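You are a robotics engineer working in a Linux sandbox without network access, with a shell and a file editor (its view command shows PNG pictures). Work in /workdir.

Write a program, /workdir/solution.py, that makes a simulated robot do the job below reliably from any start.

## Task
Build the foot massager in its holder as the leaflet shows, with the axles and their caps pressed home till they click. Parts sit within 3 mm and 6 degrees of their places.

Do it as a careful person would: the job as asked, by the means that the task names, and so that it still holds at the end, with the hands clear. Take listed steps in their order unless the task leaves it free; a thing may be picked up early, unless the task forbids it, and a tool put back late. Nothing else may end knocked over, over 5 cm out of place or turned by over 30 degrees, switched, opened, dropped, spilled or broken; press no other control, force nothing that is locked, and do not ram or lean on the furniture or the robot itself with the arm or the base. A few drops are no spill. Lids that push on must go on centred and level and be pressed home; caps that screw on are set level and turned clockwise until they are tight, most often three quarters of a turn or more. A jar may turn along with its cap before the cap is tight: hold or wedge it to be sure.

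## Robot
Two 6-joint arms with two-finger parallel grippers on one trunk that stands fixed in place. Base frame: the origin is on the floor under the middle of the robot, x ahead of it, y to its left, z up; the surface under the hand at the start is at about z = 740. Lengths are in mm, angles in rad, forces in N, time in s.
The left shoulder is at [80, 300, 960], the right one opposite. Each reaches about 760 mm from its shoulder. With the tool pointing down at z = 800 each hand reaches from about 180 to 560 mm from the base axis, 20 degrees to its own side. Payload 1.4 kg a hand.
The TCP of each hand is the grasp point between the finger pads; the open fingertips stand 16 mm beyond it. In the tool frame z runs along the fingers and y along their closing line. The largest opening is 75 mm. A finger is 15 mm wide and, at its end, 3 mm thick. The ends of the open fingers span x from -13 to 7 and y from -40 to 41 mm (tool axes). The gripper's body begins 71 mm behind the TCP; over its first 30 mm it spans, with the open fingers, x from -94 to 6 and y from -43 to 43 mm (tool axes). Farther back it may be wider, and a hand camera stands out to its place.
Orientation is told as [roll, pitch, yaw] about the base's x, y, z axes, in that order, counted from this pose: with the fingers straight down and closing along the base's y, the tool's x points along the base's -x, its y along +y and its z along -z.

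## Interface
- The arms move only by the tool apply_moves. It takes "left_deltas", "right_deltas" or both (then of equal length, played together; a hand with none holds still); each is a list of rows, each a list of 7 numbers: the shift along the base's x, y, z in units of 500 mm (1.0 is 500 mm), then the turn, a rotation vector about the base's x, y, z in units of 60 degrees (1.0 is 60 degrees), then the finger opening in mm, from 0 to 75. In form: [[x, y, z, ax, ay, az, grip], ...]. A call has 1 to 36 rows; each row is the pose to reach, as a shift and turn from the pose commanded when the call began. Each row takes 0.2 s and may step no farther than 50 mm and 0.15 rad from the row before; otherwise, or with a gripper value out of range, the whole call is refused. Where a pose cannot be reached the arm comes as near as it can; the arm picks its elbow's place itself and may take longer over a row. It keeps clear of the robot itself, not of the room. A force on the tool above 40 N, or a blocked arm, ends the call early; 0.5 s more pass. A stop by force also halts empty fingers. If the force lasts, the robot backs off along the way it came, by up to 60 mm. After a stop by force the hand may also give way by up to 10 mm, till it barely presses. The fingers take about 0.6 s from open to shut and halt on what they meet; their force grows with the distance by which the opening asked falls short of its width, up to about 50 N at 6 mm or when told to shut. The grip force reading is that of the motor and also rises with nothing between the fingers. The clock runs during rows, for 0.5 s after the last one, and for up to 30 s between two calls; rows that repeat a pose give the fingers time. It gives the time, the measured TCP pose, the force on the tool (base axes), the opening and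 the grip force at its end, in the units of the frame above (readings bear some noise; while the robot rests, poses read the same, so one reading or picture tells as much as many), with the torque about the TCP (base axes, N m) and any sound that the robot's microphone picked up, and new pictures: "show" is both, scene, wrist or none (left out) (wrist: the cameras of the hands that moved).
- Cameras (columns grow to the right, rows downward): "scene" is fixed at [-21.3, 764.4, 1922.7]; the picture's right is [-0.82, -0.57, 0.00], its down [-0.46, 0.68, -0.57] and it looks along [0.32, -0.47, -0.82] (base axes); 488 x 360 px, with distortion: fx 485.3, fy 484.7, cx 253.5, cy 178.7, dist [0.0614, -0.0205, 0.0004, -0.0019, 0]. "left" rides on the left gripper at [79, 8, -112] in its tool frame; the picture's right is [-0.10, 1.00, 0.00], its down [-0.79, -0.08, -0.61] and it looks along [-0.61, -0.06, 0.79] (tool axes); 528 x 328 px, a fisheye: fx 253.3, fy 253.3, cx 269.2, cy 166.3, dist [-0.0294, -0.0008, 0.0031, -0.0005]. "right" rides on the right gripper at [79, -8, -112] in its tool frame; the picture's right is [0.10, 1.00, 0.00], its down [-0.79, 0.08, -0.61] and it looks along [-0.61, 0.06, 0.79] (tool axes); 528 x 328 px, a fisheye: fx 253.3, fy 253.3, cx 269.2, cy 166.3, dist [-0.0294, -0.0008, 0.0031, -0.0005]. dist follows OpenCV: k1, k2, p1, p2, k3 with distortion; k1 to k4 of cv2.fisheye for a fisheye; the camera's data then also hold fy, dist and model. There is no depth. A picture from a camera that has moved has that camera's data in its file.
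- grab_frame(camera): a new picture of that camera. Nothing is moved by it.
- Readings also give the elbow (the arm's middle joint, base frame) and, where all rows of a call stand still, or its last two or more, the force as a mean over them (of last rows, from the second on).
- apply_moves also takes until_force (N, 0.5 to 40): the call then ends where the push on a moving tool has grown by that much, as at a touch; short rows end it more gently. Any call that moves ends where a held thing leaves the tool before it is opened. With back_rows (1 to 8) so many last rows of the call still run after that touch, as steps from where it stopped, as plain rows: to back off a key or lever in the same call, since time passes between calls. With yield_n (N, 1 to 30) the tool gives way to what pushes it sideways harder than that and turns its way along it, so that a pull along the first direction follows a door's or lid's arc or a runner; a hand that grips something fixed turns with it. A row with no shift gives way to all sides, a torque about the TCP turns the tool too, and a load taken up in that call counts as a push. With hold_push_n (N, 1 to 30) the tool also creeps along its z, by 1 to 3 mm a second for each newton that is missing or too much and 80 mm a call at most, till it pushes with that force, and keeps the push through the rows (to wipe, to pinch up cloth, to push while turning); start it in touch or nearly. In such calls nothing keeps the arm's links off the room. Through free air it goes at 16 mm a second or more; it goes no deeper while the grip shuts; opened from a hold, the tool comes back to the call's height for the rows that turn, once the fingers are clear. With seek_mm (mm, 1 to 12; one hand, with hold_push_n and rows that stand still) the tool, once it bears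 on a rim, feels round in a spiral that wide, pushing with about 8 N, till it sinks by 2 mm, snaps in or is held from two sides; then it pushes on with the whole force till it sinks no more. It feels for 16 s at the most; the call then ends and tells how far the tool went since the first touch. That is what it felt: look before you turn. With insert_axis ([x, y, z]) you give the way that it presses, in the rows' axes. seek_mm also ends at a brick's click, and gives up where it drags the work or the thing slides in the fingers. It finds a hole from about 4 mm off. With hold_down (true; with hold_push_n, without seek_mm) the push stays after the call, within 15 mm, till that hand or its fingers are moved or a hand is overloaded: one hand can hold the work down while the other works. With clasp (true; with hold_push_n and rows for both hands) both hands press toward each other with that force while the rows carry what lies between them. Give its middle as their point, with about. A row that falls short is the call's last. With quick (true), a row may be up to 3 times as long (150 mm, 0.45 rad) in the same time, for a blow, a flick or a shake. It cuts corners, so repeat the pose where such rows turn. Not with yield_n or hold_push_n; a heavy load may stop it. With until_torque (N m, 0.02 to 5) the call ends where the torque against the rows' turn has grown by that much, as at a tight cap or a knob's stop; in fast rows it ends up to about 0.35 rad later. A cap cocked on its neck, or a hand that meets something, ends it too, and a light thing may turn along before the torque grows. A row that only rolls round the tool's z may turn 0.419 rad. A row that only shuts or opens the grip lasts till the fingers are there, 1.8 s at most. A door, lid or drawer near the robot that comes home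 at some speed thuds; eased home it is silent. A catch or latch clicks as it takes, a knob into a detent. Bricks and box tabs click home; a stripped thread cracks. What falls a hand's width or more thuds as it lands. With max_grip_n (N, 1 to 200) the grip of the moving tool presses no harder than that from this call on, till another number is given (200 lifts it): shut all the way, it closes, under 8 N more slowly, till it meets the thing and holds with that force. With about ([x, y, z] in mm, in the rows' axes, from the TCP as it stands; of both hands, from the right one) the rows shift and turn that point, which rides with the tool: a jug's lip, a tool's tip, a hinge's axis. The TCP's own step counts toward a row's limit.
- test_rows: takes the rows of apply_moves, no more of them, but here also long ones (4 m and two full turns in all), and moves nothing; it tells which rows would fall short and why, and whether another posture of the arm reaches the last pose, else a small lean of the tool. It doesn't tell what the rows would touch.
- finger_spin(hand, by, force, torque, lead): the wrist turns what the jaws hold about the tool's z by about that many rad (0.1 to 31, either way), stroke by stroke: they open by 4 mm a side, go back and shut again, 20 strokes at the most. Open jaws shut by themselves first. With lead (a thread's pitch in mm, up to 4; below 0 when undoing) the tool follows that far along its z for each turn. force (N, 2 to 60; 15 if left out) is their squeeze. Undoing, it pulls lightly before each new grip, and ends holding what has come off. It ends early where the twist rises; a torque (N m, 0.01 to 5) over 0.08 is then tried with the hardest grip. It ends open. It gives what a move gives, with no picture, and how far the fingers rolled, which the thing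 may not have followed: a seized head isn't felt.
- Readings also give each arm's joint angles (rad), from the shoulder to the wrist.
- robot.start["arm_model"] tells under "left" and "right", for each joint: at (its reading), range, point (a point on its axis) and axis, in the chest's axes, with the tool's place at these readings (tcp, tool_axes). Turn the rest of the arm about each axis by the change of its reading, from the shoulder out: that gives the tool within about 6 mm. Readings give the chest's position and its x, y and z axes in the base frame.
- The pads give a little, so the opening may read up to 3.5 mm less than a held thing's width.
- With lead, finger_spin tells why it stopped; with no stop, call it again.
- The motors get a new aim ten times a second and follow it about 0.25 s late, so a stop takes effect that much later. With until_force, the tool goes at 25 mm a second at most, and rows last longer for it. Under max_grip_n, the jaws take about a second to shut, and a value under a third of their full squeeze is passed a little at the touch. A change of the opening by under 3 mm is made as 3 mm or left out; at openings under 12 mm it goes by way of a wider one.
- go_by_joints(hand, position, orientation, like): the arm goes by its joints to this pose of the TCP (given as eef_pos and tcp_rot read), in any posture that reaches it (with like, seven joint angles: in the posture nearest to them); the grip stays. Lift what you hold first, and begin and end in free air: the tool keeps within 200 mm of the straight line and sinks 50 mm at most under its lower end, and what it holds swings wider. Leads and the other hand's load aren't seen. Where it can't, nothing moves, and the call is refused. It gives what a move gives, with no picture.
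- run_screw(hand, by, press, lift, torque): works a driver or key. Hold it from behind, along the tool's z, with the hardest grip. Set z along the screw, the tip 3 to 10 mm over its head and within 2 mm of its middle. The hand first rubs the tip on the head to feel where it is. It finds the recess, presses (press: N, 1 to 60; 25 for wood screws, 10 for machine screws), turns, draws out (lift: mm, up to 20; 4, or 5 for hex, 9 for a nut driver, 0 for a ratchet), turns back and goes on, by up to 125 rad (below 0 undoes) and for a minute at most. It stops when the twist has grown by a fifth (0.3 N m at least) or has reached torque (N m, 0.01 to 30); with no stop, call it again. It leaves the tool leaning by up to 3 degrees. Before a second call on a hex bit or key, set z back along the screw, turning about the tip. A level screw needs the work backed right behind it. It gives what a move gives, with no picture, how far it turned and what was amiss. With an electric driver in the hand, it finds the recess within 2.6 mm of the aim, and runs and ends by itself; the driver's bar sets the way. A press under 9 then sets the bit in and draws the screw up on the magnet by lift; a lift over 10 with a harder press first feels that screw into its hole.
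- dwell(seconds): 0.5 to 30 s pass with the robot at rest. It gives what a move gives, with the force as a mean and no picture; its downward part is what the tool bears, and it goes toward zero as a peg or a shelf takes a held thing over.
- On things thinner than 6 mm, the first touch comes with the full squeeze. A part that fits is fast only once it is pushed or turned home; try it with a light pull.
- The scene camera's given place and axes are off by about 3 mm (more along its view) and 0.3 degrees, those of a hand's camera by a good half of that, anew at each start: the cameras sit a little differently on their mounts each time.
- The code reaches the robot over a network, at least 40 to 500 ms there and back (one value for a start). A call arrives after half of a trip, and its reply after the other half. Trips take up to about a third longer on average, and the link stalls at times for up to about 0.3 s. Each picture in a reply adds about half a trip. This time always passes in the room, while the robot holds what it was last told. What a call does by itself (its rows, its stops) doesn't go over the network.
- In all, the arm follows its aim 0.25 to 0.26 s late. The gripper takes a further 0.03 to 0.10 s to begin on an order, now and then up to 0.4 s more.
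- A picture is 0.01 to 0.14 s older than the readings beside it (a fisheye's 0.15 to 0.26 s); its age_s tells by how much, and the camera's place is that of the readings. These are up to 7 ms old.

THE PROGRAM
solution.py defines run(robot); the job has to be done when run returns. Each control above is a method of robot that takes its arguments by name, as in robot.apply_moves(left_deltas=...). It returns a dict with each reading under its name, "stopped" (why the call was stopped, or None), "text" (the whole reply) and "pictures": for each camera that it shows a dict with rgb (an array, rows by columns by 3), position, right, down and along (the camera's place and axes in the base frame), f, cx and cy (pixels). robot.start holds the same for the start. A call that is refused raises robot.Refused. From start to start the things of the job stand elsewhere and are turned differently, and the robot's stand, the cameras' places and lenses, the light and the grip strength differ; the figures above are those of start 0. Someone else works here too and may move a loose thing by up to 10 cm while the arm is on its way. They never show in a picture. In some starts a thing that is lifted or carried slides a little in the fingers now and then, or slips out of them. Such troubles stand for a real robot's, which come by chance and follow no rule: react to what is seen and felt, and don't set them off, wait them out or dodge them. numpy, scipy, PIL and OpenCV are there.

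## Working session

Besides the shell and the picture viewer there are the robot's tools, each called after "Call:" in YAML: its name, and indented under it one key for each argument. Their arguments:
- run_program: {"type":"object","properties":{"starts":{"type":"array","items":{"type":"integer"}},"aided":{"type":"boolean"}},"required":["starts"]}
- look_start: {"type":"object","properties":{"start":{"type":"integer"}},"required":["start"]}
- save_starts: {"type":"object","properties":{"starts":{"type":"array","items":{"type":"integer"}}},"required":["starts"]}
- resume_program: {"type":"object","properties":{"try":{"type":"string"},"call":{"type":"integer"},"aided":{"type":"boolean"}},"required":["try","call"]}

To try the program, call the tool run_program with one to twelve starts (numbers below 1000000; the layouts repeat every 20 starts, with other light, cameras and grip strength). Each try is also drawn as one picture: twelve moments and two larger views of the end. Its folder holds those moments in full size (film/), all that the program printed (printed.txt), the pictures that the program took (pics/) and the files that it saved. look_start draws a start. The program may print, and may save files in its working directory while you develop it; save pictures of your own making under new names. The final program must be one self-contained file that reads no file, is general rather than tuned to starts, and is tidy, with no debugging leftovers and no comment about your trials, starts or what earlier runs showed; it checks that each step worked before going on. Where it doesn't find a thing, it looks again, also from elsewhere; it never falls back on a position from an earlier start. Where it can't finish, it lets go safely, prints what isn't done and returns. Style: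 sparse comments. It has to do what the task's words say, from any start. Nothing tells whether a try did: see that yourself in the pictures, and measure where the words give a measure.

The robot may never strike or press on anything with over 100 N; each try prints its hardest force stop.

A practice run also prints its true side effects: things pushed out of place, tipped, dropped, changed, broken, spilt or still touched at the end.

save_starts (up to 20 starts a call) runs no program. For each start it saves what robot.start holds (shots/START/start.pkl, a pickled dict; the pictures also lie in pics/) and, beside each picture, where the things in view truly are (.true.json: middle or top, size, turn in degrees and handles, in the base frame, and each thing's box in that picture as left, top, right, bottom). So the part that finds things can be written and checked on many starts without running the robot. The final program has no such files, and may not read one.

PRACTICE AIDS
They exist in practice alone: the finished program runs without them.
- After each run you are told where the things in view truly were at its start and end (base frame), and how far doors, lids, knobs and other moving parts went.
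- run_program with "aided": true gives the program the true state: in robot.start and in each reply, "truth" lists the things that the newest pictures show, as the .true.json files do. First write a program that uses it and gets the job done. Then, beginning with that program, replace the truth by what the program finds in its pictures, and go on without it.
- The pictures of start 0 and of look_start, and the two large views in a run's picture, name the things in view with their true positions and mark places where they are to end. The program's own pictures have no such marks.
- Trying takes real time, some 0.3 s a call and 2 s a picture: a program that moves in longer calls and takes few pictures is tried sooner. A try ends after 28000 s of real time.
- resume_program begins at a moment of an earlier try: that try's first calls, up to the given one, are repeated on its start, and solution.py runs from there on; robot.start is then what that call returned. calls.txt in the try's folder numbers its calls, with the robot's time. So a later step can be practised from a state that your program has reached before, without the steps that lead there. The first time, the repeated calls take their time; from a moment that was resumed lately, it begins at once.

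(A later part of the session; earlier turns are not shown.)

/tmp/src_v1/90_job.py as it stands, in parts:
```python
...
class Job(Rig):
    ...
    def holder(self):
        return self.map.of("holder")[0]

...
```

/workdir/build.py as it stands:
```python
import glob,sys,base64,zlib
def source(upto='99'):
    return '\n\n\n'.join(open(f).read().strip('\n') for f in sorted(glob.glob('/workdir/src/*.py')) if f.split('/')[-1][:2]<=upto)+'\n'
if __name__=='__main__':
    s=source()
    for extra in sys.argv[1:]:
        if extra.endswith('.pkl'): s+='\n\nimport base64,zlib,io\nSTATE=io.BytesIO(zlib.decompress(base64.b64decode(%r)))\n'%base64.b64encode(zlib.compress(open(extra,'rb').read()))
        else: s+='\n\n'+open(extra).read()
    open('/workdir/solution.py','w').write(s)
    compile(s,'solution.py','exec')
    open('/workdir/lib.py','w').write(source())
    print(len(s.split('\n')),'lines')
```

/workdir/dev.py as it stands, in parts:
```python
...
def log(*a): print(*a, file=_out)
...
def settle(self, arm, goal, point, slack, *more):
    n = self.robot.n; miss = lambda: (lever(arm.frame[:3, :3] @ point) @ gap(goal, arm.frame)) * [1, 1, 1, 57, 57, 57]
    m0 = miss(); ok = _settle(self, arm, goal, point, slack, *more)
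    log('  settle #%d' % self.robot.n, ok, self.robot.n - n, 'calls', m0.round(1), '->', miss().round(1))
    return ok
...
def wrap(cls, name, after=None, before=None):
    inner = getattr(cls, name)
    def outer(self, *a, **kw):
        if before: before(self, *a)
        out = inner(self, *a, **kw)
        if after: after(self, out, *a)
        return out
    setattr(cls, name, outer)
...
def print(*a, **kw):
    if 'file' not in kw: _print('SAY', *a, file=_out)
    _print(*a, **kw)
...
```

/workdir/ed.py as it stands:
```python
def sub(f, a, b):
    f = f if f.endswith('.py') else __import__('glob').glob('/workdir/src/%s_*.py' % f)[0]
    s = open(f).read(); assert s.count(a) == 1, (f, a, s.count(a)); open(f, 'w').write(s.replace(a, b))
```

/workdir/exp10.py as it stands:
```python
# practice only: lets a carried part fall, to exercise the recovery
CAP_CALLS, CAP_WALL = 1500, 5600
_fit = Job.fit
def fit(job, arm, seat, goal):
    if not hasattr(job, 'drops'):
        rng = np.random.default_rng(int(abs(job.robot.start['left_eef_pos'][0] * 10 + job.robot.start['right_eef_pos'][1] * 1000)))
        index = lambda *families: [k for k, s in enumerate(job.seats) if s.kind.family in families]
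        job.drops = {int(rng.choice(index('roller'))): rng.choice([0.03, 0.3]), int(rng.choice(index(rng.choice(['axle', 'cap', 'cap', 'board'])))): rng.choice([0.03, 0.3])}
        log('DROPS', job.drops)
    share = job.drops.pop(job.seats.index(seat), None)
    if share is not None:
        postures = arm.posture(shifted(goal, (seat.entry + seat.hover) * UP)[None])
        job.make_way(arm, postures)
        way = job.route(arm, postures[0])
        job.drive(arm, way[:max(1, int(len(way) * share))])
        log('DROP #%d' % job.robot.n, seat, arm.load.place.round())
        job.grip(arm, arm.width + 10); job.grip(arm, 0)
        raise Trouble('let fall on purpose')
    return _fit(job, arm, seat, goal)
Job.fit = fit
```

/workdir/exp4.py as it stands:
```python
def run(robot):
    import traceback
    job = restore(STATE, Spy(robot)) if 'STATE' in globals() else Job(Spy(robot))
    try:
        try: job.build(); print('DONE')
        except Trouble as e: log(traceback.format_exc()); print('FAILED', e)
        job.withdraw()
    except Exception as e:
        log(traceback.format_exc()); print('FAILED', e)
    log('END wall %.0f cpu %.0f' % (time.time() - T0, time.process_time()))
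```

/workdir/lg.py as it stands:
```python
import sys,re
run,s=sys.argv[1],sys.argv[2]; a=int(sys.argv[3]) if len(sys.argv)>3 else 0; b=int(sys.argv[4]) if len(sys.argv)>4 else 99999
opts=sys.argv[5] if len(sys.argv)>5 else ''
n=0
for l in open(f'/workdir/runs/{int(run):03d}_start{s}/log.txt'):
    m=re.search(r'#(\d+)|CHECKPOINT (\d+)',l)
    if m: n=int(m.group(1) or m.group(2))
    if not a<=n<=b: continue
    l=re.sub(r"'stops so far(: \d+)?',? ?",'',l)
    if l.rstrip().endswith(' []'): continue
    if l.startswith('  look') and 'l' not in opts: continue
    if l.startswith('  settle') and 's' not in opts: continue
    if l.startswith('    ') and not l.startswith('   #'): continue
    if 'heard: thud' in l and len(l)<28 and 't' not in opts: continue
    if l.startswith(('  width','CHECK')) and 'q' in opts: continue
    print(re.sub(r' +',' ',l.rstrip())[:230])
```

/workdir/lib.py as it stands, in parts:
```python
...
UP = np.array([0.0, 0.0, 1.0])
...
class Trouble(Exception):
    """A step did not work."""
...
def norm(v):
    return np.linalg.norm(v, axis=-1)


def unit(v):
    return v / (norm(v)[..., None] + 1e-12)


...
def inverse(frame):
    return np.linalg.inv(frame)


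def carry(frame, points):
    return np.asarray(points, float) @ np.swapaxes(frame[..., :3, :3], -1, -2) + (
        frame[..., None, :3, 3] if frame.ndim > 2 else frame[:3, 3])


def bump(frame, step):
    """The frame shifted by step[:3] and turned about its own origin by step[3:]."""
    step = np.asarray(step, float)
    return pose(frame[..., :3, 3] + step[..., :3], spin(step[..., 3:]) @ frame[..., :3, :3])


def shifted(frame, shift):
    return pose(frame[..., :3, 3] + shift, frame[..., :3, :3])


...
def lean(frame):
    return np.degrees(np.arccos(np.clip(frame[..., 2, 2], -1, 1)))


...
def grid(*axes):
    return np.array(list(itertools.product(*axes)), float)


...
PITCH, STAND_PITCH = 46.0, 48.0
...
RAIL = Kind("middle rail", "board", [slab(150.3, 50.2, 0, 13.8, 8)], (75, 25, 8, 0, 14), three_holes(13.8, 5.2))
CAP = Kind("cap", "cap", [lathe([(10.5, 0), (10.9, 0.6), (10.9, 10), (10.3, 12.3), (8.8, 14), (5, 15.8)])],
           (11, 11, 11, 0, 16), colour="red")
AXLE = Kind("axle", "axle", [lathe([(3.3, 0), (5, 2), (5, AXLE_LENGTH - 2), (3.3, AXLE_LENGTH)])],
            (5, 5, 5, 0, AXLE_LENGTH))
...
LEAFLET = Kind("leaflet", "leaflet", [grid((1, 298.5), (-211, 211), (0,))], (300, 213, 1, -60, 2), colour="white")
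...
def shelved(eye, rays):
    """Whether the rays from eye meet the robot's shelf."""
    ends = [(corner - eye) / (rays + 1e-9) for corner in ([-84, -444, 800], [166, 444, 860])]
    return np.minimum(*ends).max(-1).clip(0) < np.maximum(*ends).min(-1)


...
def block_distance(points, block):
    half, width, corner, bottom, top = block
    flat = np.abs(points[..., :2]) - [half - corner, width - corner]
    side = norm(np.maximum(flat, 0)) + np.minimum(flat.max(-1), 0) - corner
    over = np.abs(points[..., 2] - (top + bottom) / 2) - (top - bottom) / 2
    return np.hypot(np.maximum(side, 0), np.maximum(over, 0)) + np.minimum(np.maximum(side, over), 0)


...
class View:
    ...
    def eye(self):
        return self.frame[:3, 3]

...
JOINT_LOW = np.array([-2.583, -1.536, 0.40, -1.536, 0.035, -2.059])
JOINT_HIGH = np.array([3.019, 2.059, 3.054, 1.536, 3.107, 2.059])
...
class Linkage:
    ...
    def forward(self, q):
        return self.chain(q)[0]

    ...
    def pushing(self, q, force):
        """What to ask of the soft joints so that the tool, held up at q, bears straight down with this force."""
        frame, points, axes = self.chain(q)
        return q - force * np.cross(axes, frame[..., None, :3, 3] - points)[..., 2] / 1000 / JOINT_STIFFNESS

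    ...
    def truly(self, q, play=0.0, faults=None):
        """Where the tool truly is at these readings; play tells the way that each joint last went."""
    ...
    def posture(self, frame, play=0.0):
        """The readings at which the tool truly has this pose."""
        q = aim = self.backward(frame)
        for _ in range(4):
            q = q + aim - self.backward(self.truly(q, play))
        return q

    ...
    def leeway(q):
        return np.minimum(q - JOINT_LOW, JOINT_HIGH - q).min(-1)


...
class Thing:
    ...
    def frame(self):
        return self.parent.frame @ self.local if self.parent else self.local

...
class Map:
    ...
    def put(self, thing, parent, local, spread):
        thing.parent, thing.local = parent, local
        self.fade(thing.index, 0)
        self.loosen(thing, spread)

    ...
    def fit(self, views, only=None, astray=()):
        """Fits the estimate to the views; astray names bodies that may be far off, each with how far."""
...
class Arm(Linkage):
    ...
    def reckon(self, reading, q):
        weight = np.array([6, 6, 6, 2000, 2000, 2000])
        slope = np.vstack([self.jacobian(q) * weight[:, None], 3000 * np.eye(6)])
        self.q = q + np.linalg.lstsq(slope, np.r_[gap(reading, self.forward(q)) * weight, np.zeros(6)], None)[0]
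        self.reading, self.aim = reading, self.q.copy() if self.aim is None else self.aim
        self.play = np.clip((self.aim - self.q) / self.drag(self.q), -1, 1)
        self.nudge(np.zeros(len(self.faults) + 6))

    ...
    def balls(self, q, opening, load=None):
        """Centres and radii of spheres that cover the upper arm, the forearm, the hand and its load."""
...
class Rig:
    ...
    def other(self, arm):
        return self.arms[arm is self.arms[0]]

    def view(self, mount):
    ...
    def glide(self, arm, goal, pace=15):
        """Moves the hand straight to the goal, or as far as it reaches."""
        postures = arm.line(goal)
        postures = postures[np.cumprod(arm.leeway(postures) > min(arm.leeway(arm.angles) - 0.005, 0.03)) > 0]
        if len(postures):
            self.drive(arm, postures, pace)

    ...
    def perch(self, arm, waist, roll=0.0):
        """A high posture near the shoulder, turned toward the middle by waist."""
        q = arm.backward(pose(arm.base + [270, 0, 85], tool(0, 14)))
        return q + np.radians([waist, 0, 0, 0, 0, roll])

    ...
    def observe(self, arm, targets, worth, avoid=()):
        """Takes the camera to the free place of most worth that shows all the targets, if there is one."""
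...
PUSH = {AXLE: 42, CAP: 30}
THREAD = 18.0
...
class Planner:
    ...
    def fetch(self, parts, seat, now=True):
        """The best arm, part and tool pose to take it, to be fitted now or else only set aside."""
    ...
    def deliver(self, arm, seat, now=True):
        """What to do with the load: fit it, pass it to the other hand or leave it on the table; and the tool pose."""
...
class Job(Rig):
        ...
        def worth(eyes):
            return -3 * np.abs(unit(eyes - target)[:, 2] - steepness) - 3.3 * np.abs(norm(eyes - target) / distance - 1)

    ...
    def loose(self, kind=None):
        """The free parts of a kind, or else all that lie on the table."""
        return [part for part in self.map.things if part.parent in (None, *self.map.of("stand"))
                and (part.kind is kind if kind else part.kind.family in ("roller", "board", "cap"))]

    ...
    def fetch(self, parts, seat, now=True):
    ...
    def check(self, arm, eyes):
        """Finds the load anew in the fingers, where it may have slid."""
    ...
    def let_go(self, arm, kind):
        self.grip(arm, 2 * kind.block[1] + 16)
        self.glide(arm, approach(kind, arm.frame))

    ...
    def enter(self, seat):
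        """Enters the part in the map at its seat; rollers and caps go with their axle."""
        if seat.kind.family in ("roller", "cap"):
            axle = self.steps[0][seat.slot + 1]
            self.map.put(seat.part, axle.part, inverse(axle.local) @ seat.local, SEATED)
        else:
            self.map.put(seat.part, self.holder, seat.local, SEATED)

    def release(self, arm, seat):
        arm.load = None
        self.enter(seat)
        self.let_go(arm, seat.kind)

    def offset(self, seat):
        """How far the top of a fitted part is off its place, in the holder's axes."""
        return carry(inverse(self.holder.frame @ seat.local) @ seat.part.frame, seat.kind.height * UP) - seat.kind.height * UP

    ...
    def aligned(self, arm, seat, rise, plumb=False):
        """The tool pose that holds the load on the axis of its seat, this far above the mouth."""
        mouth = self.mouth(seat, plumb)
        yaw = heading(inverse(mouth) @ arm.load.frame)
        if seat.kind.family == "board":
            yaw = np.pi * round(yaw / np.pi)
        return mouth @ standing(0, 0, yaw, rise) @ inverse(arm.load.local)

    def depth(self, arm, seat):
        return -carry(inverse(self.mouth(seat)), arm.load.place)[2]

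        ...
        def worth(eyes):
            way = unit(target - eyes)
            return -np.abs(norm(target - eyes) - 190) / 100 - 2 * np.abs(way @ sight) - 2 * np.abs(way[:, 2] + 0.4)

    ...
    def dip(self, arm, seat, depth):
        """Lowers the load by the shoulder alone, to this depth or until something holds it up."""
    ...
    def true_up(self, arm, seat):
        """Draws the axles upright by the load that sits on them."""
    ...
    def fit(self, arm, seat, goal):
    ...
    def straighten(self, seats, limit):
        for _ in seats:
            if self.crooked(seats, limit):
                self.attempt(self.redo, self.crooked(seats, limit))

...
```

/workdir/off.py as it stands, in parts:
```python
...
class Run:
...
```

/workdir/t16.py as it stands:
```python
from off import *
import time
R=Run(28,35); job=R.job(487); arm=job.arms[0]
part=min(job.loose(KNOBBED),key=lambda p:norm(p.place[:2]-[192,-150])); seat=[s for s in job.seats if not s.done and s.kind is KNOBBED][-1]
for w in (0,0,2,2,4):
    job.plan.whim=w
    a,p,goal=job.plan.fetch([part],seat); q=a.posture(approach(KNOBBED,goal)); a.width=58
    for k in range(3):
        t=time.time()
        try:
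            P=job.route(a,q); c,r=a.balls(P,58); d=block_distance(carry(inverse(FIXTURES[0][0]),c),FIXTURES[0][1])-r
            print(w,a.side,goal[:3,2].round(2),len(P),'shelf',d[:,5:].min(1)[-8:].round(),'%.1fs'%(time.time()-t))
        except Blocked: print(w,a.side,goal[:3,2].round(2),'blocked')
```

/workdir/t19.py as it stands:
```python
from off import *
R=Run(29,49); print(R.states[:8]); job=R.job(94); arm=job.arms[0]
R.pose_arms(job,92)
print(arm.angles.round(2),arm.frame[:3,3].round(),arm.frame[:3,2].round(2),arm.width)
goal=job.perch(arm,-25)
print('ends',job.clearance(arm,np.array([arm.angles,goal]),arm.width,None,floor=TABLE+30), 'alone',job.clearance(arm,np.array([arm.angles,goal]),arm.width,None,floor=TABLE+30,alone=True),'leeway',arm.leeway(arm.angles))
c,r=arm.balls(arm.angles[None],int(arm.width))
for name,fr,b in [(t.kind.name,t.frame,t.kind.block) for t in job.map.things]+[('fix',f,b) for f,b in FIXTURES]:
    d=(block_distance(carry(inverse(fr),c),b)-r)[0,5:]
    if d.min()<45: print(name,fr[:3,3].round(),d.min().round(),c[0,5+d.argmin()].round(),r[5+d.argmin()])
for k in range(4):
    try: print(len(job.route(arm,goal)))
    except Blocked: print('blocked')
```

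```bash
cd /workdir; cat > e3.py <<'E'
from ed import sub
sub('70','''        options = [np.array([start, *vias, goal]) for vias in options]
        options = [corners for corners in options if len(corners) == 2 or arm.leeway(corners[1:-1]).min() > 0.06]
''','''        options = [np.array([start, *(via.clip(JOINT_LOW + 0.08, JOINT_HIGH - 0.08) for via in vias), goal])
                   for vias in options]
''')
sub('70','''        if norm(miss) > 4:
''','''        if norm((miss * slack)[:2]) > 7:
''')
sub('70','''        merit = worth(eyes[:, 0]) + 0.7 * (np.arange(len(q)) == 0)
        order = np.flatnonzero((shows & ~shelved(eyes, targets - eyes)).all(1))
        order = order[np.argsort(-merit[order])][:600]
''','''        order = np.flatnonzero((shows & ~shelved(eyes, targets - eyes)).all(1))
        order = order[np.argsort(-worth(eyes[order, 0]) - 0.7 * (order == 0))][:600]
''')
sub('90','''        elif seat.kind is not AXLE and not plumb:
            offsets = np.array([self.offset(axle) for axle in self.steps[0]])
            if seat.kind.family == "board":
                local = bump(local, np.r_[offsets.mean(0), 0, 0, (offsets[2, 1] - offsets[0, 1]) / 2 / PITCH])
            else:
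                local = shifted(local, offsets[seat.slot + 1])
        return self.holder.frame @ local
''','''        elif seat.kind.family == "board" and not plumb:
            local = bump(local, self.splay()[0])
        elif seat.kind.family == "roller" and not plumb:
            local = shifted(local, self.offset(self.steps[0][seat.slot + 1]))
        return self.holder.frame @ local
''')
sub('90','''    def mouth(self, seat, plumb=False):
''','''    def splay(self):
        """The step that centres a board over the axles, and how far the worst tip is then off its hole."""
        tips = np.array([self.offset(axle)[:2] for axle in self.steps[0]])
        yaw = (tips[2, 1] - tips[0, 1]) / 2 / PITCH
        tips[:, 1] -= yaw * PITCH * np.array([-1, 0, 1])
        middle = (tips.min(0) + tips.max(0)) / 2
        return np.r_[middle, 0, 0, 0, yaw], norm(tips - middle).max()

    def mouth(self, seat, plumb=False):
''')
sub('90','''        return -carry(inverse(self.mouth(seat)), arm.load.place)[2]
''','''        """How far the load has passed the mouth; of a board, its highest hole."""
        holes = grid((-PITCH, PITCH), (0,), (0,)) * (seat.kind.family == "board")
        return -carry(inverse(self.mouth(seat)) @ arm.load.frame, holes)[:, 2].max()
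''')
sub('90','''            return -np.abs(norm(target - eyes) - 190) / 100 - 2 * np.abs(way @ sight) - 2 * np.abs(way[:, 2] + 0.4)

        avoid = [arm.balls(q, 50) for q in postures]
        if not other.load and self.observe(other, target + grid((0,), (0,), (-30, seat.hover + 10)), worth, avoid):
''','''            plain = self.backdrop(eyes, target + (seat.hover - 8) * UP).clip(max=30) / 20 if seat.kind is AXLE else 0
            return plain - np.abs(norm(target - eyes) - 190) / 100 - 2 * np.abs(way @ sight) - 2 * np.abs(way[:, 2] + 0.4)

        targets = target + grid((0,), (0,), (-30, seat.hover + 10))
        if seat.kind is RAIL:
            targets = np.vstack([targets, carry(self.mouth(seat), grid((-PITCH, PITCH), (0,), (0,)))])
        if not other.load and self.observe(other, targets, worth, [arm.balls(q, 50) for q in postures]):
''')
sub('90','''    def watch(self, arm, seat, postures):
''','''    def backdrop(self, eyes, point):
        """For each eye, how near its line of sight passes the parts that lie behind the point."""
        spots = point + unit(point - eyes)[:, None] * np.arange(40, 500, 20)[:, None]
        return np.min([block_distance(carry(inverse(thing.frame), spots), thing.kind.block).min(1)
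                       for thing in self.map.things if thing.kind is not LEAFLET and thing.parent not in self.arms], 0)

    def watch(self, arm, seat, postures):
''')
sub('90','''            if self.settle(arm, shifted(arm.truly(q), aside), arm.load.local[:3, 3], slack, rate) < 3:
                break
''','''            if seat.kind is RAIL and self.splay()[1] > 2.1 + self.plan.whim:
                raise Trouble("the axles lean too far for the rail")
            if self.settle(arm, shifted(arm.truly(q), aside), arm.load.local[:3, 3], slack, rate) < 3:
                break
''')
sub('90','''        """Rollers and boards slide home by themselves once they are well on the axles."""
        self.dip(arm, seat, max(THREAD, self.depth(arm, seat) + 10))
        if self.depth(arm, seat) > 7:
            seat.part, seat.done = arm.load, True
            self.true_up(arm, seat)
''','''        """Rollers and boards slide home by themselves once they are well on all their axles."""
        board = seat.kind.family == "board"
        self.dip(arm, seat, max(THREAD, self.depth(arm, seat) + 10))
        if board:
            self.check(arm, eyes)
        seat.done = self.depth(arm, seat) > (12 if board else 7)
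        seat.part = arm.load if seat.done else None
        if seat.done:
            self.true_up(arm, seat)
''')
sub('90','''        {AXLE: self.plant, CAP: self.cap}.get(seat.kind, self.thread)(arm, seat, eyes)
''','''        {AXLE: self.plant, CAP: self.cap}.get(seat.kind, self.thread)(arm, seat, eyes)
        if not seat.part:
            seat.misses += 1
            self.glide(arm, self.aligned(arm, seat, seat.hover - 15), 8)
''')
sub('90','''                    return
                seat.misses += 1
                self.glide(arm, self.aligned(arm, seat, seat.hover - 15), 8)
''','''                    return
''')
sub('90','''    def release(self, arm, seat):
        arm.load = None
        self.enter(seat)
        self.let_go(arm, seat.kind)
''','''    def release(self, arm, seat):
        """Lets go of the load on its axle; one that is still seen up there has stuck."""
        part, held = seat.part, inverse(self.holder.frame) @ seat.part.frame
        arm.load = None
        self.enter(seat)
        self.let_go(arm, seat.kind)
        if seat.kind not in PUSH and seat.entry > 2 * THREAD:
            self.map.put(part, self.holder, held, STUCK)
            self.map.fit([self.view(arm)], [part])
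            if part.support > 0.5 and not part.gainsaid:
                seat.done = False
            else:
                self.enter(seat)
''')
sub('90','''SLIDE = ''','''STUCK = np.array([1.5, 1.5, 3.0, 0.02, 0.03, 0.01])
SLIDE = ''')
E
python3 e3.py; python3 build.py dev.py exp4.py; python3 t19.py | tail -4; python3 t16.py | cut -c1-100 | head -6
```

```text
2293 lines
50
46
47
48
0 left [-0.34 -0.07 -0.94] 52 shelf [120.  98.  77.  56.  35.  20.  15.  11.] 0.4s
0 left [-0.34 -0.07 -0.94] 50 shelf [127. 104.  82.  60.  39.  23.  17.  11.] 0.4s
0 left [-0.34 -0.07 -0.94] 52 shelf [89. 72. 56. 40. 27. 20. 16. 11.] 0.4s
0 left [-0.34 -0.07 -0.94] 48 shelf [67. 54. 42. 30. 20. 17. 14. 11.] 0.4s
0 left [-0.34 -0.07 -0.94] 45 shelf [106.  87.  67.  48.  29.  15.  13.  11.] 0.3s
0 left [-0.34 -0.07 -0.94] 47 shelf [82. 67. 51. 37. 24. 17. 15. 11.] 0.4s
```

```bash
cd /workdir; cat > e4.py <<'E'
from ed import sub
sub('90','''        """Lets go of the load on its axle; one that is still seen up there has stuck."""
''','''        """Lets go of the load at its seat; a rail that is not heard to land may have stuck where it was."""
''')
sub('90','''        if seat.kind not in PUSH and seat.entry > 2 * THREAD:
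            self.map.put(part, self.holder, held, STUCK)
            self.map.fit([self.view(arm)], [part])
            if part.support > 0.5 and not part.gainsaid:
                seat.done = False
            else:
                self.enter(seat)
''','''        if seat.kind is RAIL and "thud" not in self.sounds:
            self.map.put(part, self.holder, held, STUCK)
            self.map.fit([self.view(arm)], [part])
            if part.support > 0.3:
                seat.done = False
            else:
                self.enter(seat)
''')
E
python3 e4.py; cat > t20.py <<'E'
from off import *
# watcher choice for axles and rail
import time
class Stub:
    pass
for run,s in ((29,38),(29,56),(29,37),(29,39)):
    R=Run(run,s)
    for n in R.states:
        job=R.job(n); seat=next((x for st in job.steps for x in st[::-1] if not x.done),None)
        if seat is None or seat.kind not in (AXLE,RAIL) or any(a.load for a in job.arms) or seat.part: continue
        try:
            arm,part,goal=job.plan.fetch(job.loose(seat.kind),seat)
            part.parent,part.local,arm.load=arm,inverse(goal)@part.frame,part
            action,goal=job.plan.deliver(arm,seat)
        except Trouble as e: print(e); continue
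        if action!='fit': continue
        P=arm.posture(shifted(goal,(seat.entry+np.array([seat.hover,-min(THREAD,seat.entry)]))[:,None]*UP))
        P=np.vstack([P,arm.pushing(P[1],PUSH.get(seat.kind,0)*np.array([[.5],[1]]))])
        arm.reckon(arm.forward(P[0]),P[0]); o=job.other(arm); q=job.perch(o,-25); o.reckon(o.forward(q),q)
        def drive(a,p,*k): a.reckon(a.forward(p[-1]),p[-1])
        job.drive=drive; job.ease=lambda a:None
        t=time.time(); eyes=job.watch(arm,seat,P); eye=(o.frame@o.camera)[:3,3]; T=job.mouth(seat)[:3,3]
        sight=unit((T-(arm.frame@arm.camera)[:3,3])*[1,1,0])
        print(s,seat.kind.name,len(eyes),'dist %.0f'%norm(eye-T),'down %.2f'%unit(T-eye)[2],'cos %.2f'%(unit(T-eye)@sight),'back %.0f'%job.backdrop(eye[None],T+52*UP)[0],'%.1fs'%(time.time()-t))
E
python3 build.py; python3 t20.py
```

```text
2134 lines
38 axle 2 dist 310 down -0.58 cos -0.59 back 21 0.4s
38 axle 2 dist 343 down -0.52 cos -0.39 back 22 0.3s
38 axle 2 dist 274 down -0.16 cos -0.88 back 40 0.4s
38 middle rail 2 dist 277 down -0.37 cos -0.21 back 56 0.2s
56 axle 2 dist 414 down -0.58 cos 0.17 back 10 0.4s
56 axle 2 dist 272 down -0.52 cos -0.64 back 20 0.3s
56 axle 2 dist 332 down -0.43 cos -0.49 back 28 0.3s
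56 middle rail 2 dist 255 down -0.37 cos -0.15 back 56 0.2s
37 axle 2 dist 296 down -0.22 cos -0.68 back 27 0.5s
37 axle 2 dist 335 down -0.42 cos 0.57 back 3 0.6s
37 axle 2 dist 252 down -0.21 cos -0.84 back 40 0.5s
37 middle rail 2 dist 288 down -0.34 cos 0.06 back 56 0.2s
39 axle 2 dist 387 down -0.41 cos 0.46 back 6 0.4s
39 axle 2 dist 254 down -0.32 cos -0.63 back 30 0.3s
39 axle 2 dist 315 down -0.46 cos -0.41 back 31 0.3s
39 middle rail 2 dist 324 down -0.37 cos -0.34 back 56 0.2s
```

```bash
cd /workdir; sed 's/t=time.time(); eyes=/job.back0=job.backdrop; job.backdrop=lambda e,p:0*e[:,0]; t=time.time(); eyes=/; s/job.backdrop(eye\[None\]/job.back0(eye[None]/' t20.py > t21.py; python3 t21.py | grep axle; sed -n 1,136p src/30_camera.py | sed -n '60,136p'
```

```text
38 axle 2 dist 351 down -0.42 cos -0.44 back -7 0.3s
38 axle 2 dist 269 down -0.49 cos -0.66 back -5 0.3s
38 axle 2 dist 351 down -0.48 cos -0.25 back -2 0.3s
56 axle 2 dist 340 down -0.33 cos 0.54 back 1 0.4s
56 axle 2 dist 266 down -0.54 cos -0.53 back -2 0.2s
56 axle 2 dist 247 down -0.36 cos -0.56 back -8 0.2s
37 axle 2 dist 302 down -0.61 cos -0.33 back 12 0.2s
37 axle 2 dist 335 down -0.42 cos 0.57 back 3 0.4s
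37 axle 2 dist 268 down -0.44 cos -0.46 back 6 0.3s
39 axle 2 dist 381 down -0.26 cos 0.32 back -5 0.3s
39 axle 2 dist 257 down -0.46 cos -0.52 back 9 0.2s
39 axle 2 dist 267 down -0.45 cos -0.60 back 2 0.2s
        else:
            x, y = np.moveaxis(np.clip(v[..., :2] / np.maximum(v[..., 2:], 1), -1.2, 1.2), -1, 0)
            s = x * x + y * y
            g = 1 + s * (k[0] + s * (k[1] + s * k[4]))
            flat = np.stack([x * g + 2 * k[2] * x * y + k[3] * (s + 2 * x * x),
                             y * g + 2 * k[3] * x * y + k[2] * (s + 2 * y * y)], -1)
        return flat * self.focal + self.centre

    def rays(self, pixels):
        aim = np.array(pixels, float)
        for _ in range(4):
            flat = (aim - self.centre) / self.focal
            t = norm(flat)[..., None] + 1e-9
            rays = np.concatenate([flat * np.sin(t) / t, np.cos(t)] if self.fisheye else [flat, t / t], -1)
            rays = rays @ self.frame[:3, :3].T
            aim += pixels - self.project(self.eye + 100 * rays)
        return rays

    def on_plane(self, pixels, z):
        rays = self.rays(pixels)
        return self.eye + rays * (z - self.eye[2]) / np.minimum(rays[..., 2:], -1e-3)

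    def shelf(self):
        coarse = np.stack(np.meshgrid(np.arange(3.5, self.shape[1], 8), np.arange(3.5, self.shape[0], 8)), -1)
        hidden = cv2.dilate(shelved(self.eye, self.rays(coarse)).astype(np.uint8), np.ones((2, 2)))
        return cv2.resize(hidden, self.shape[::-1], interpolation=cv2.INTER_NEAREST)

    def pick(self, image, pixels, outside=0):
        col, row = np.moveaxis(np.rint(pixels).astype(int), -1, 0)
        within = (col >= 0) & (row >= 0) & (col < self.shape[1]) & (row < self.shape[0])
        return np.where(within, image[row * within, col * within], outside)

    @staticmethod
    def smooth(image, pixels):
        pixels = pixels.astype(np.float32)
        return cv2.remap(image, pixels[..., 0], pixels[..., 1], cv2.INTER_LINEAR, borderMode=cv2.BORDER_REPLICATE)

    def covers(self, hull):
        middle = hull.mean(0)
        size = norm(hull - middle).max() / norm(middle - self.eye) * self.focal[0] * 1.3
        if unit(middle - self.eye) @ self.frame[:3, 2] < 0.05:
            return False
        return bool(np.all(np.abs(self.project(middle) - self.centre) < self.centre + size + 20))

    def paint(self, image, hull, value, grow=0):
        rim = np.rint(self.project(outline(hull, self.eye, 0.012)[0]) * 8).astype(np.int32)
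        cv2.fillPoly(image, [rim], value, shift=3)
        if grow:
            cv2.polylines(image, [rim], True, value, 2 * grow + 1, shift=3)

    def edges(self, pixels, normals, reach, look):
        """Along each normal, the offset of the best edge of that look, and whether there is one."""
        steps = np.arange(-int(reach) - 3, int(reach) + 3.1, 0.5)
        line = pixels[:, None] + steps[None, :, None] * normals[:, None]
        across = np.c_[-normals[:, 1], normals[:, 0]][:, None]
        light, warmth = (sum(self.smooth(image, line + k * across) for k in (-0.8, 0, 0.8)) / 3
                         for image in (self.light, self.warmth))
        rise = light[:, 7:-3] - light[:, 3:-7]
        fall = warmth[:, 3:-7] - warmth[:, 7:-3]
        inner, outer, steps = line[:, :-10], line[:, 10:], steps[5:-5]
        if look == "hole":
            strength = rise
            fits = (rise > 0.2 * light[:, 10:]) & (self.pick(self.wood, outer) > 0)
        elif look == "white":
            strength = -rise
            fits = (self.pick(self.white, inner) > 0) & (self.pick(self.blue, outer) > 0)
        else:
            strength = np.hypot(np.maximum(fall, 0), 0.45 * rise)
            own = self.red if look == "red" else self.wood
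            fits = (self.pick(own, inner) > 0) & (self.pick(own | ~self.valid, outer, 1) == 0)
        a, b, c = strength[:, :-2], strength[:, 1:-1], strength[:, 2:]
        worth = (fits[:, 1:-1] & (b >= a) & (b >= c) & (b > 6)) * b * np.exp(-0.5 * (steps[1:-1] / reach) ** 2)
        best = np.arange(len(worth)), worth.argmax(1)
        fine = 0.25 * (a[best] - c[best]) / np.minimum(a[best] - 2 * b[best] + c[best], -1e-6)
        return steps[1:-1][best[1]] + np.clip(fine, -0.3, 0.3), worth[best] > 0
```

```bash
cd /workdir; cat > e5.py <<'E'
from ed import sub
sub('90','''            way = unit(target - eyes)
            plain = self.backdrop(eyes, target + (seat.hover - 8) * UP).clip(max=30) / 20 if seat.kind is AXLE else 0
            return plain - np.abs(norm(target - eyes) - 190) / 100 - 2 * np.abs(way @ sight) - 2 * np.abs(way[:, 2] + 0.4)
''','''            way = unit(target - eyes)
            merit = -np.abs(norm(target - eyes) - 190) / 100 - 2 * np.abs(way @ sight) - 2 * np.abs(way[:, 2] + 0.4)
            if seat.kind is AXLE:
                merit += self.backdrop(eyes, target + 0.9 * seat.hover * UP).clip(0, 20) / 20 * (abs(way @ sight) < 0.7)
            return merit
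''')
E
python3 e5.py; cat > exp11.py <<'E'
# practice only: stop after the rail
_build = Job.build
def build(job):
    job.steps_all = job.steps
    inner = job.inspect
    def inspect(step):
        inner(step)
        if step[0].kind is RAIL and step[0].done: raise RuntimeError('RAIL DONE')
    job.inspect = inspect
    _build(job)
Job.build = build
_checkpoint = checkpoint
def checkpoint(job): log('CHECKPOINT', job.robot.n)
wrap(Job, 'line_up', lambda j, o, arm, seat, eyes: log('  splay', j.splay()[1].round(1), [j.offset(s)[:2].round(1) for s in j.steps[0]]))
wrap(Job, 'thread', lambda j, o, arm, seat, eyes: log('  threaded', seat.done, j.depth(arm, seat).round(1), lean(arm.load.frame).round(1)))
E
cat > exp12.py <<'E'
_splay = Job.splay
def splay(job):
    step, worst = _splay(job)
    seat = job.steps[3][0]
    if seat.misses == 0:
        tips = np.array([job.offset(axle)[:2] for axle in job.steps[0]])
        step[0] = tips[1:, 0].mean(); worst = worst * 0
    return step, worst
Job.splay = splay
E
python3 build.py dev.py runs/029_start56/state0345.pkl exp11.py exp12.py exp4.py
```

```text
2327 lines
```

Call:
resume_program:
  try: "029_start56"
  call: 345

```text
start 56: the program ran to its end; ended at 889 s after 128 calls; force stops 0; side effects: none; picture: runs/030_start56/film.png
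truly, at the start (base frame, mm): ribbed roller middle [626.0, 301.0, 761.0], turned -119.0 degrees; knobbed roller middle [546.0, -105.0, 761.0], turned 150.0 degrees; ribbed roller middle [294.0, -107.0, 761.0], turned 52.0 degrees; knobbed roller middle [442.0, -306.0, 761.0], turned 89.0 degrees; ribbed roller middle [482.0, 172.0, 761.0], turned 17.0 degrees; knobbed roller middle [509.0, 273.0, 761.0], turned 151.0 degrees; middle rail middle [338.0, 72.0, 747.0], turned -98.0 degrees; knobbed roller middle [324.0, -347.0, 761.0], turned -147.0 degrees; ribbed roller middle [415.0, 203.0, 761.0], turned -10.0 degrees; knobbed roller middle [557.0, -8.0, 761.0], turned -57.0 degrees; ribbed roller middle [314.0, -268.0, 761.0], turned 164.0 degrees; knobbed roller middle [567.0, 182.0, 761.0], turned 123.0 degrees; ribbed roller middle [534.0, 84.0, 761.0], turned -91.0 degrees; end board middle [312.0, 249.0, 749.0], turned -61.0 degrees; wooden axle middle [518.0, -222.0, 860.0], turned -84.0 degrees; wooden axle middle [523.0, -270.0, 860.0], turned -84.0 degrees
truly, at the end (base frame, mm): ribbed roller middle [430.0, 47.0, 785.0], turned -143.0 degrees; knobbed roller middle [431.0, -46.0, 827.0], turned 169.0 degrees; ribbed roller middle [431.0, -46.0, 785.0], turned 88.0 degrees; knobbed roller middle [442.0, -306.0, 761.0], turned 89.0 degrees; ribbed roller middle [430.0, 0.0, 827.0], turned -16.0 degrees; knobbed roller middle [430.0, 0.0, 785.0], turned 139.0 degrees; middle rail middle [430.0, -1.0, 855.0], turned -89.0 degrees; knobbed roller middle [324.0, -347.0, 761.0], turned -147.0 degrees; ribbed roller middle [415.0, 203.0, 761.0], turned -10.0 degrees; knobbed roller middle [557.0, -8.0, 761.0], turned -57.0 degrees; ribbed roller middle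 [314.0, -268.0, 761.0], turned 164.0 degrees; knobbed roller middle [430.0, 47.0, 827.0], turned 44.0 degrees; ribbed roller middle [534.0, 84.0, 761.0], turned -91.0 degrees; end board middle [312.0, 249.0, 749.0], turned -61.0 degrees; wooden axle middle [429.0, 46.0, 862.0], turned 7.0 degrees; wooden axle middle [430.0, 0.0, 863.0], turned 79.0 degrees
Trying again: the axles lean too far for the rail.
FAILED RAIL DONE
```

```bash
cd /workdir; python3 lg.py 30 56 0 9999 t | grep -v "registered\|CHECK" | cut -c1-170 | head -32
```

```text
PLAN #346 the middle rail at 84 mm over hole 2 left [334. 76. 740.] [-0.09 -0.7 -0.71]
 width 49.2 in hand [-34.53 0.45 59.16] [-0.71 -0.01 -0.71] 0.24
 splay 0.0 [array([-2. , 0.8]), array([2.9, 0. ]), array([2.2, 1.8])]
 dipped #380 [-5.5 1.7 -7.5] [-3. 2.3] F [-3.9 0. 1.9]
 threaded False 0.5 5.3
SAY Trying again: the axles lean too far for the rail.
REDO #391 the axle at -14 mm over hole 1 [-7.9 1.5 -0.6]
TAKEOVER right [-0.19 0.91 -0.37]
 width 8.9 in hand [131.73 -0.75 65.4 ] [-0.91 -0. -0.42] 0.6
 trued #414 14 [0.6 1.2] F [-1.1 -1.6 0.1]
REDO #416 the axle at -14 mm over hole 2 [-2.3 2.6 0.5]
TAKEOVER right [ 0.83 -0.47 -0.31]
 width 8.9 in hand [178.45 -1.93 62.38] [-0.95 0.01 -0.31] 0.69
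 trued #430 1 [0.4 2. ] F [0.5 1. 1.6]
REDO #432 the axle at -14 mm over hole 1 [-4.1 -2.5 -0.4]
TAKEOVER right [-0.19 0.85 -0.48]
 width 8.6 in hand [128.85 -0.59 78.19] [-0.86 -0. -0.5 ] 0.35
 trued #444 2 [0.4 0.9] F [-3.2 0.2 -0.8]
 splay 0.5 [array([ 0. , -0.8]), array([ 0.6, -0.6]), array([-0.3, 0.5])]
 dipped #465 [ 0.1 0.5 -19.6] [0.2 0.2] F [-3.7 0.6 -0.6]
 threaded True 19.6 2.7
 #468 ['heard: thud']
 seated [-0.2 -0. 1.2]0.4 tips [-1. -0.1] [-0.7 0.6] [-0.4 0.9]
Traceback (most recent call last):
 File "solution.py", line 2321, in run
 File "solution.py", line 2298, in build
 File "solution.py", line 2108, in build
 File "solution.py", line 2041, in attempt
 File "solution.py", line 2296, in inspect
RuntimeError: RAIL DONE

SAY FAILED RAIL DONE
```

```bash
cd /workdir
awk 'length>120{print FILENAME":"FNR": "$0}' src/*.py; python3 -m pyflakes lib.py 2>&1 | head; sed -n 1,60p src/30_camera.py
```

```text
src/50_map.py:146:         """Points of the thing's outline and holes that are open to view, and their outward directions; also in pixels."""
src/50_map.py:199:                 tests.append((view, cv2.GaussianBlur(image.astype(np.float32), (0, 0), 2.5), pairs[:, ::pairs.shape[1] // 150 + 1]))
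src/50_map.py:378:             count, labels = cv2.connectedComponents(cv2.morphologyEx(free.astype(np.uint8), cv2.MORPH_OPEN, np.ones((3, 3))))
src/50_map.py:405:             inner, outer, core = (tries[:, None] + ring for ring in (rim - margin * normals, rim + margin * normals, rim / 2))
src/70_rig.py:157:             near = np.flatnonzero(cdist(centres[:, :UPPER_BALLS + 14].reshape(-1, 3), theirs[::4]).reshape(len(q), -1).min(1) < 290)
src/70_rig.py:178:             perch = self.perch(arm, np.degrees(self.draw.normal((start[0] + goal[0]) / 2, 0.3)), np.degrees(goal[5] / 2))
src/70_rig.py:223:         hidden = (misses < radii[radii > 10, None] + 10).any(1) @ np.exp(-(spots[:, 1] / 450) ** 2) + np.abs(waists + 25) / 50
src/80_plan.py:47:             found.append((pose([0, 0, height], tool(0, side * (90 + slant))) @ pose([1, 0, beyond - 16]), 6 - beyond / 2))
src/80_plan.py:177:         starts = [(arm, part, *self.at_table(arm, kind, part.frame, holds, skip=[part])) for arm in arms for part in parts]
src/80_plan.py:229:         return min((self.at_table(arm, part.kind, part.frame, holds, skip=[part, *gone], built=built)[0] + against).min()
src/90_job.py:247:         return carry(inverse(self.holder.frame @ seat.local) @ seat.part.frame, seat.kind.height * UP) - seat.kind.height * UP
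src/90_job.py:423:         postures = arm.posture(shifted(goal, (seat.entry + np.array([seat.hover, -min(THREAD, seat.entry)]))[:, None] * UP))
python3.13: No module named pyflakes
def outline(hull, eye, spacing):
    """Points along the contour of a convex body seen from eye, and the outward directions there."""
    rays = hull - eye
    along = unit(rays.mean(0))
    u = unit(np.cross(along, [0.3, 0.5, 0.81]))
    flat = rays @ np.c_[u, np.cross(along, u)] / np.maximum(rays @ along, 1)[:, None]
    order = cv2.convexHull((flat * 1000).astype(np.float32), returnPoints=False)[:, 0]
    order = np.r_[order, order[0]]
    way = np.r_[0, np.cumsum(norm(np.diff(unit(rays[order]), axis=0)))]
    marks = np.linspace(0, way[-1], max(10, int(way[-1] / spacing)), endpoint=False)

    def at(s):
        return np.stack([np.interp(s % way[-1], way, hull[order, k]) for k in range(3)], 1)

    points = at(marks)
    outward = unit(np.cross(at(marks + 0.003) - at(marks - 0.003), points - eye))
    return points, outward * np.sign(np.sum(outward * (points - hull.mean(0))))


class View:
    """One picture: its lens, its place on its mount and its pixels sorted by colour."""

    def __init__(self, picture, mount, offset):
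        self.mount, self.offset, self.frame = mount, offset, None
        self.focal = np.array([picture["f"], picture.get("fy", picture["f"])])
        self.centre = np.array([picture["cx"], picture["cy"]])
        self.dist = np.r_[picture.get("dist", []), np.zeros(5)]
        self.fisheye = picture.get("model") == "fisheye"
        rgb = np.asarray(picture["rgb"], np.float32)
        self.shape = rgb.shape[:2]
        cloth = rgb[rgb[..., 2] > rgb[..., 0] + 4]
        cloth = np.median(cloth, 0) if len(cloth) > 2000 else np.array([76.0, 88.0, 101.0])
        balance = np.array([66.0, 86.0, 106.0]) / cloth
        self.rgb = rgb * np.clip(balance / balance[1], [0.78, 1, 1], [1, 1, 1.2]).astype(np.float32)
        self.light = self.rgb.mean(2)
        self.warmth = self.rgb[..., 0] - self.rgb[..., 2]
        red, green, blue = cv2.split(cv2.GaussianBlur(self.rgb, (0, 0), 0.7))
        warm = (red - blue) / (red + blue + 12)
        rows, cols = np.indices(self.shape)
        self.valid = np.hypot(cols - self.centre[0], rows - self.centre[1]) < (262 if self.fisheye else 1e4)
        glare = rgb[..., 0] > 190
        self.blue = (warm < -0.09) & ~glare & self.valid
        self.wood = (warm > 0.11) & self.valid
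        self.red = self.wood & (red - green > 0.25 * (red + green + 12))
        self.cloth = np.median(self.light[self.blue]) if self.blue.any() else cloth[1]
        self.white = ~self.blue & (warm < 0.15) & (green > 0.9 * cloth[1]) & self.valid

    @property
    def eye(self):
        return self.frame[:3, 3]

    def project(self, points):
        v = (points - self.eye) @ self.frame[:3, :3]
        k = self.dist
        if self.fisheye:
            r = np.hypot(v[..., 0], v[..., 1]) + 1e-9
            t = np.minimum(np.arctan2(r, v[..., 2]), 1.6)
            s = t * t
            flat = v[..., :2] * (t * (1 + s * (k[0] + s * (k[1] + s * (k[2] + s * k[3])))) / r)[..., None]
        else:
```

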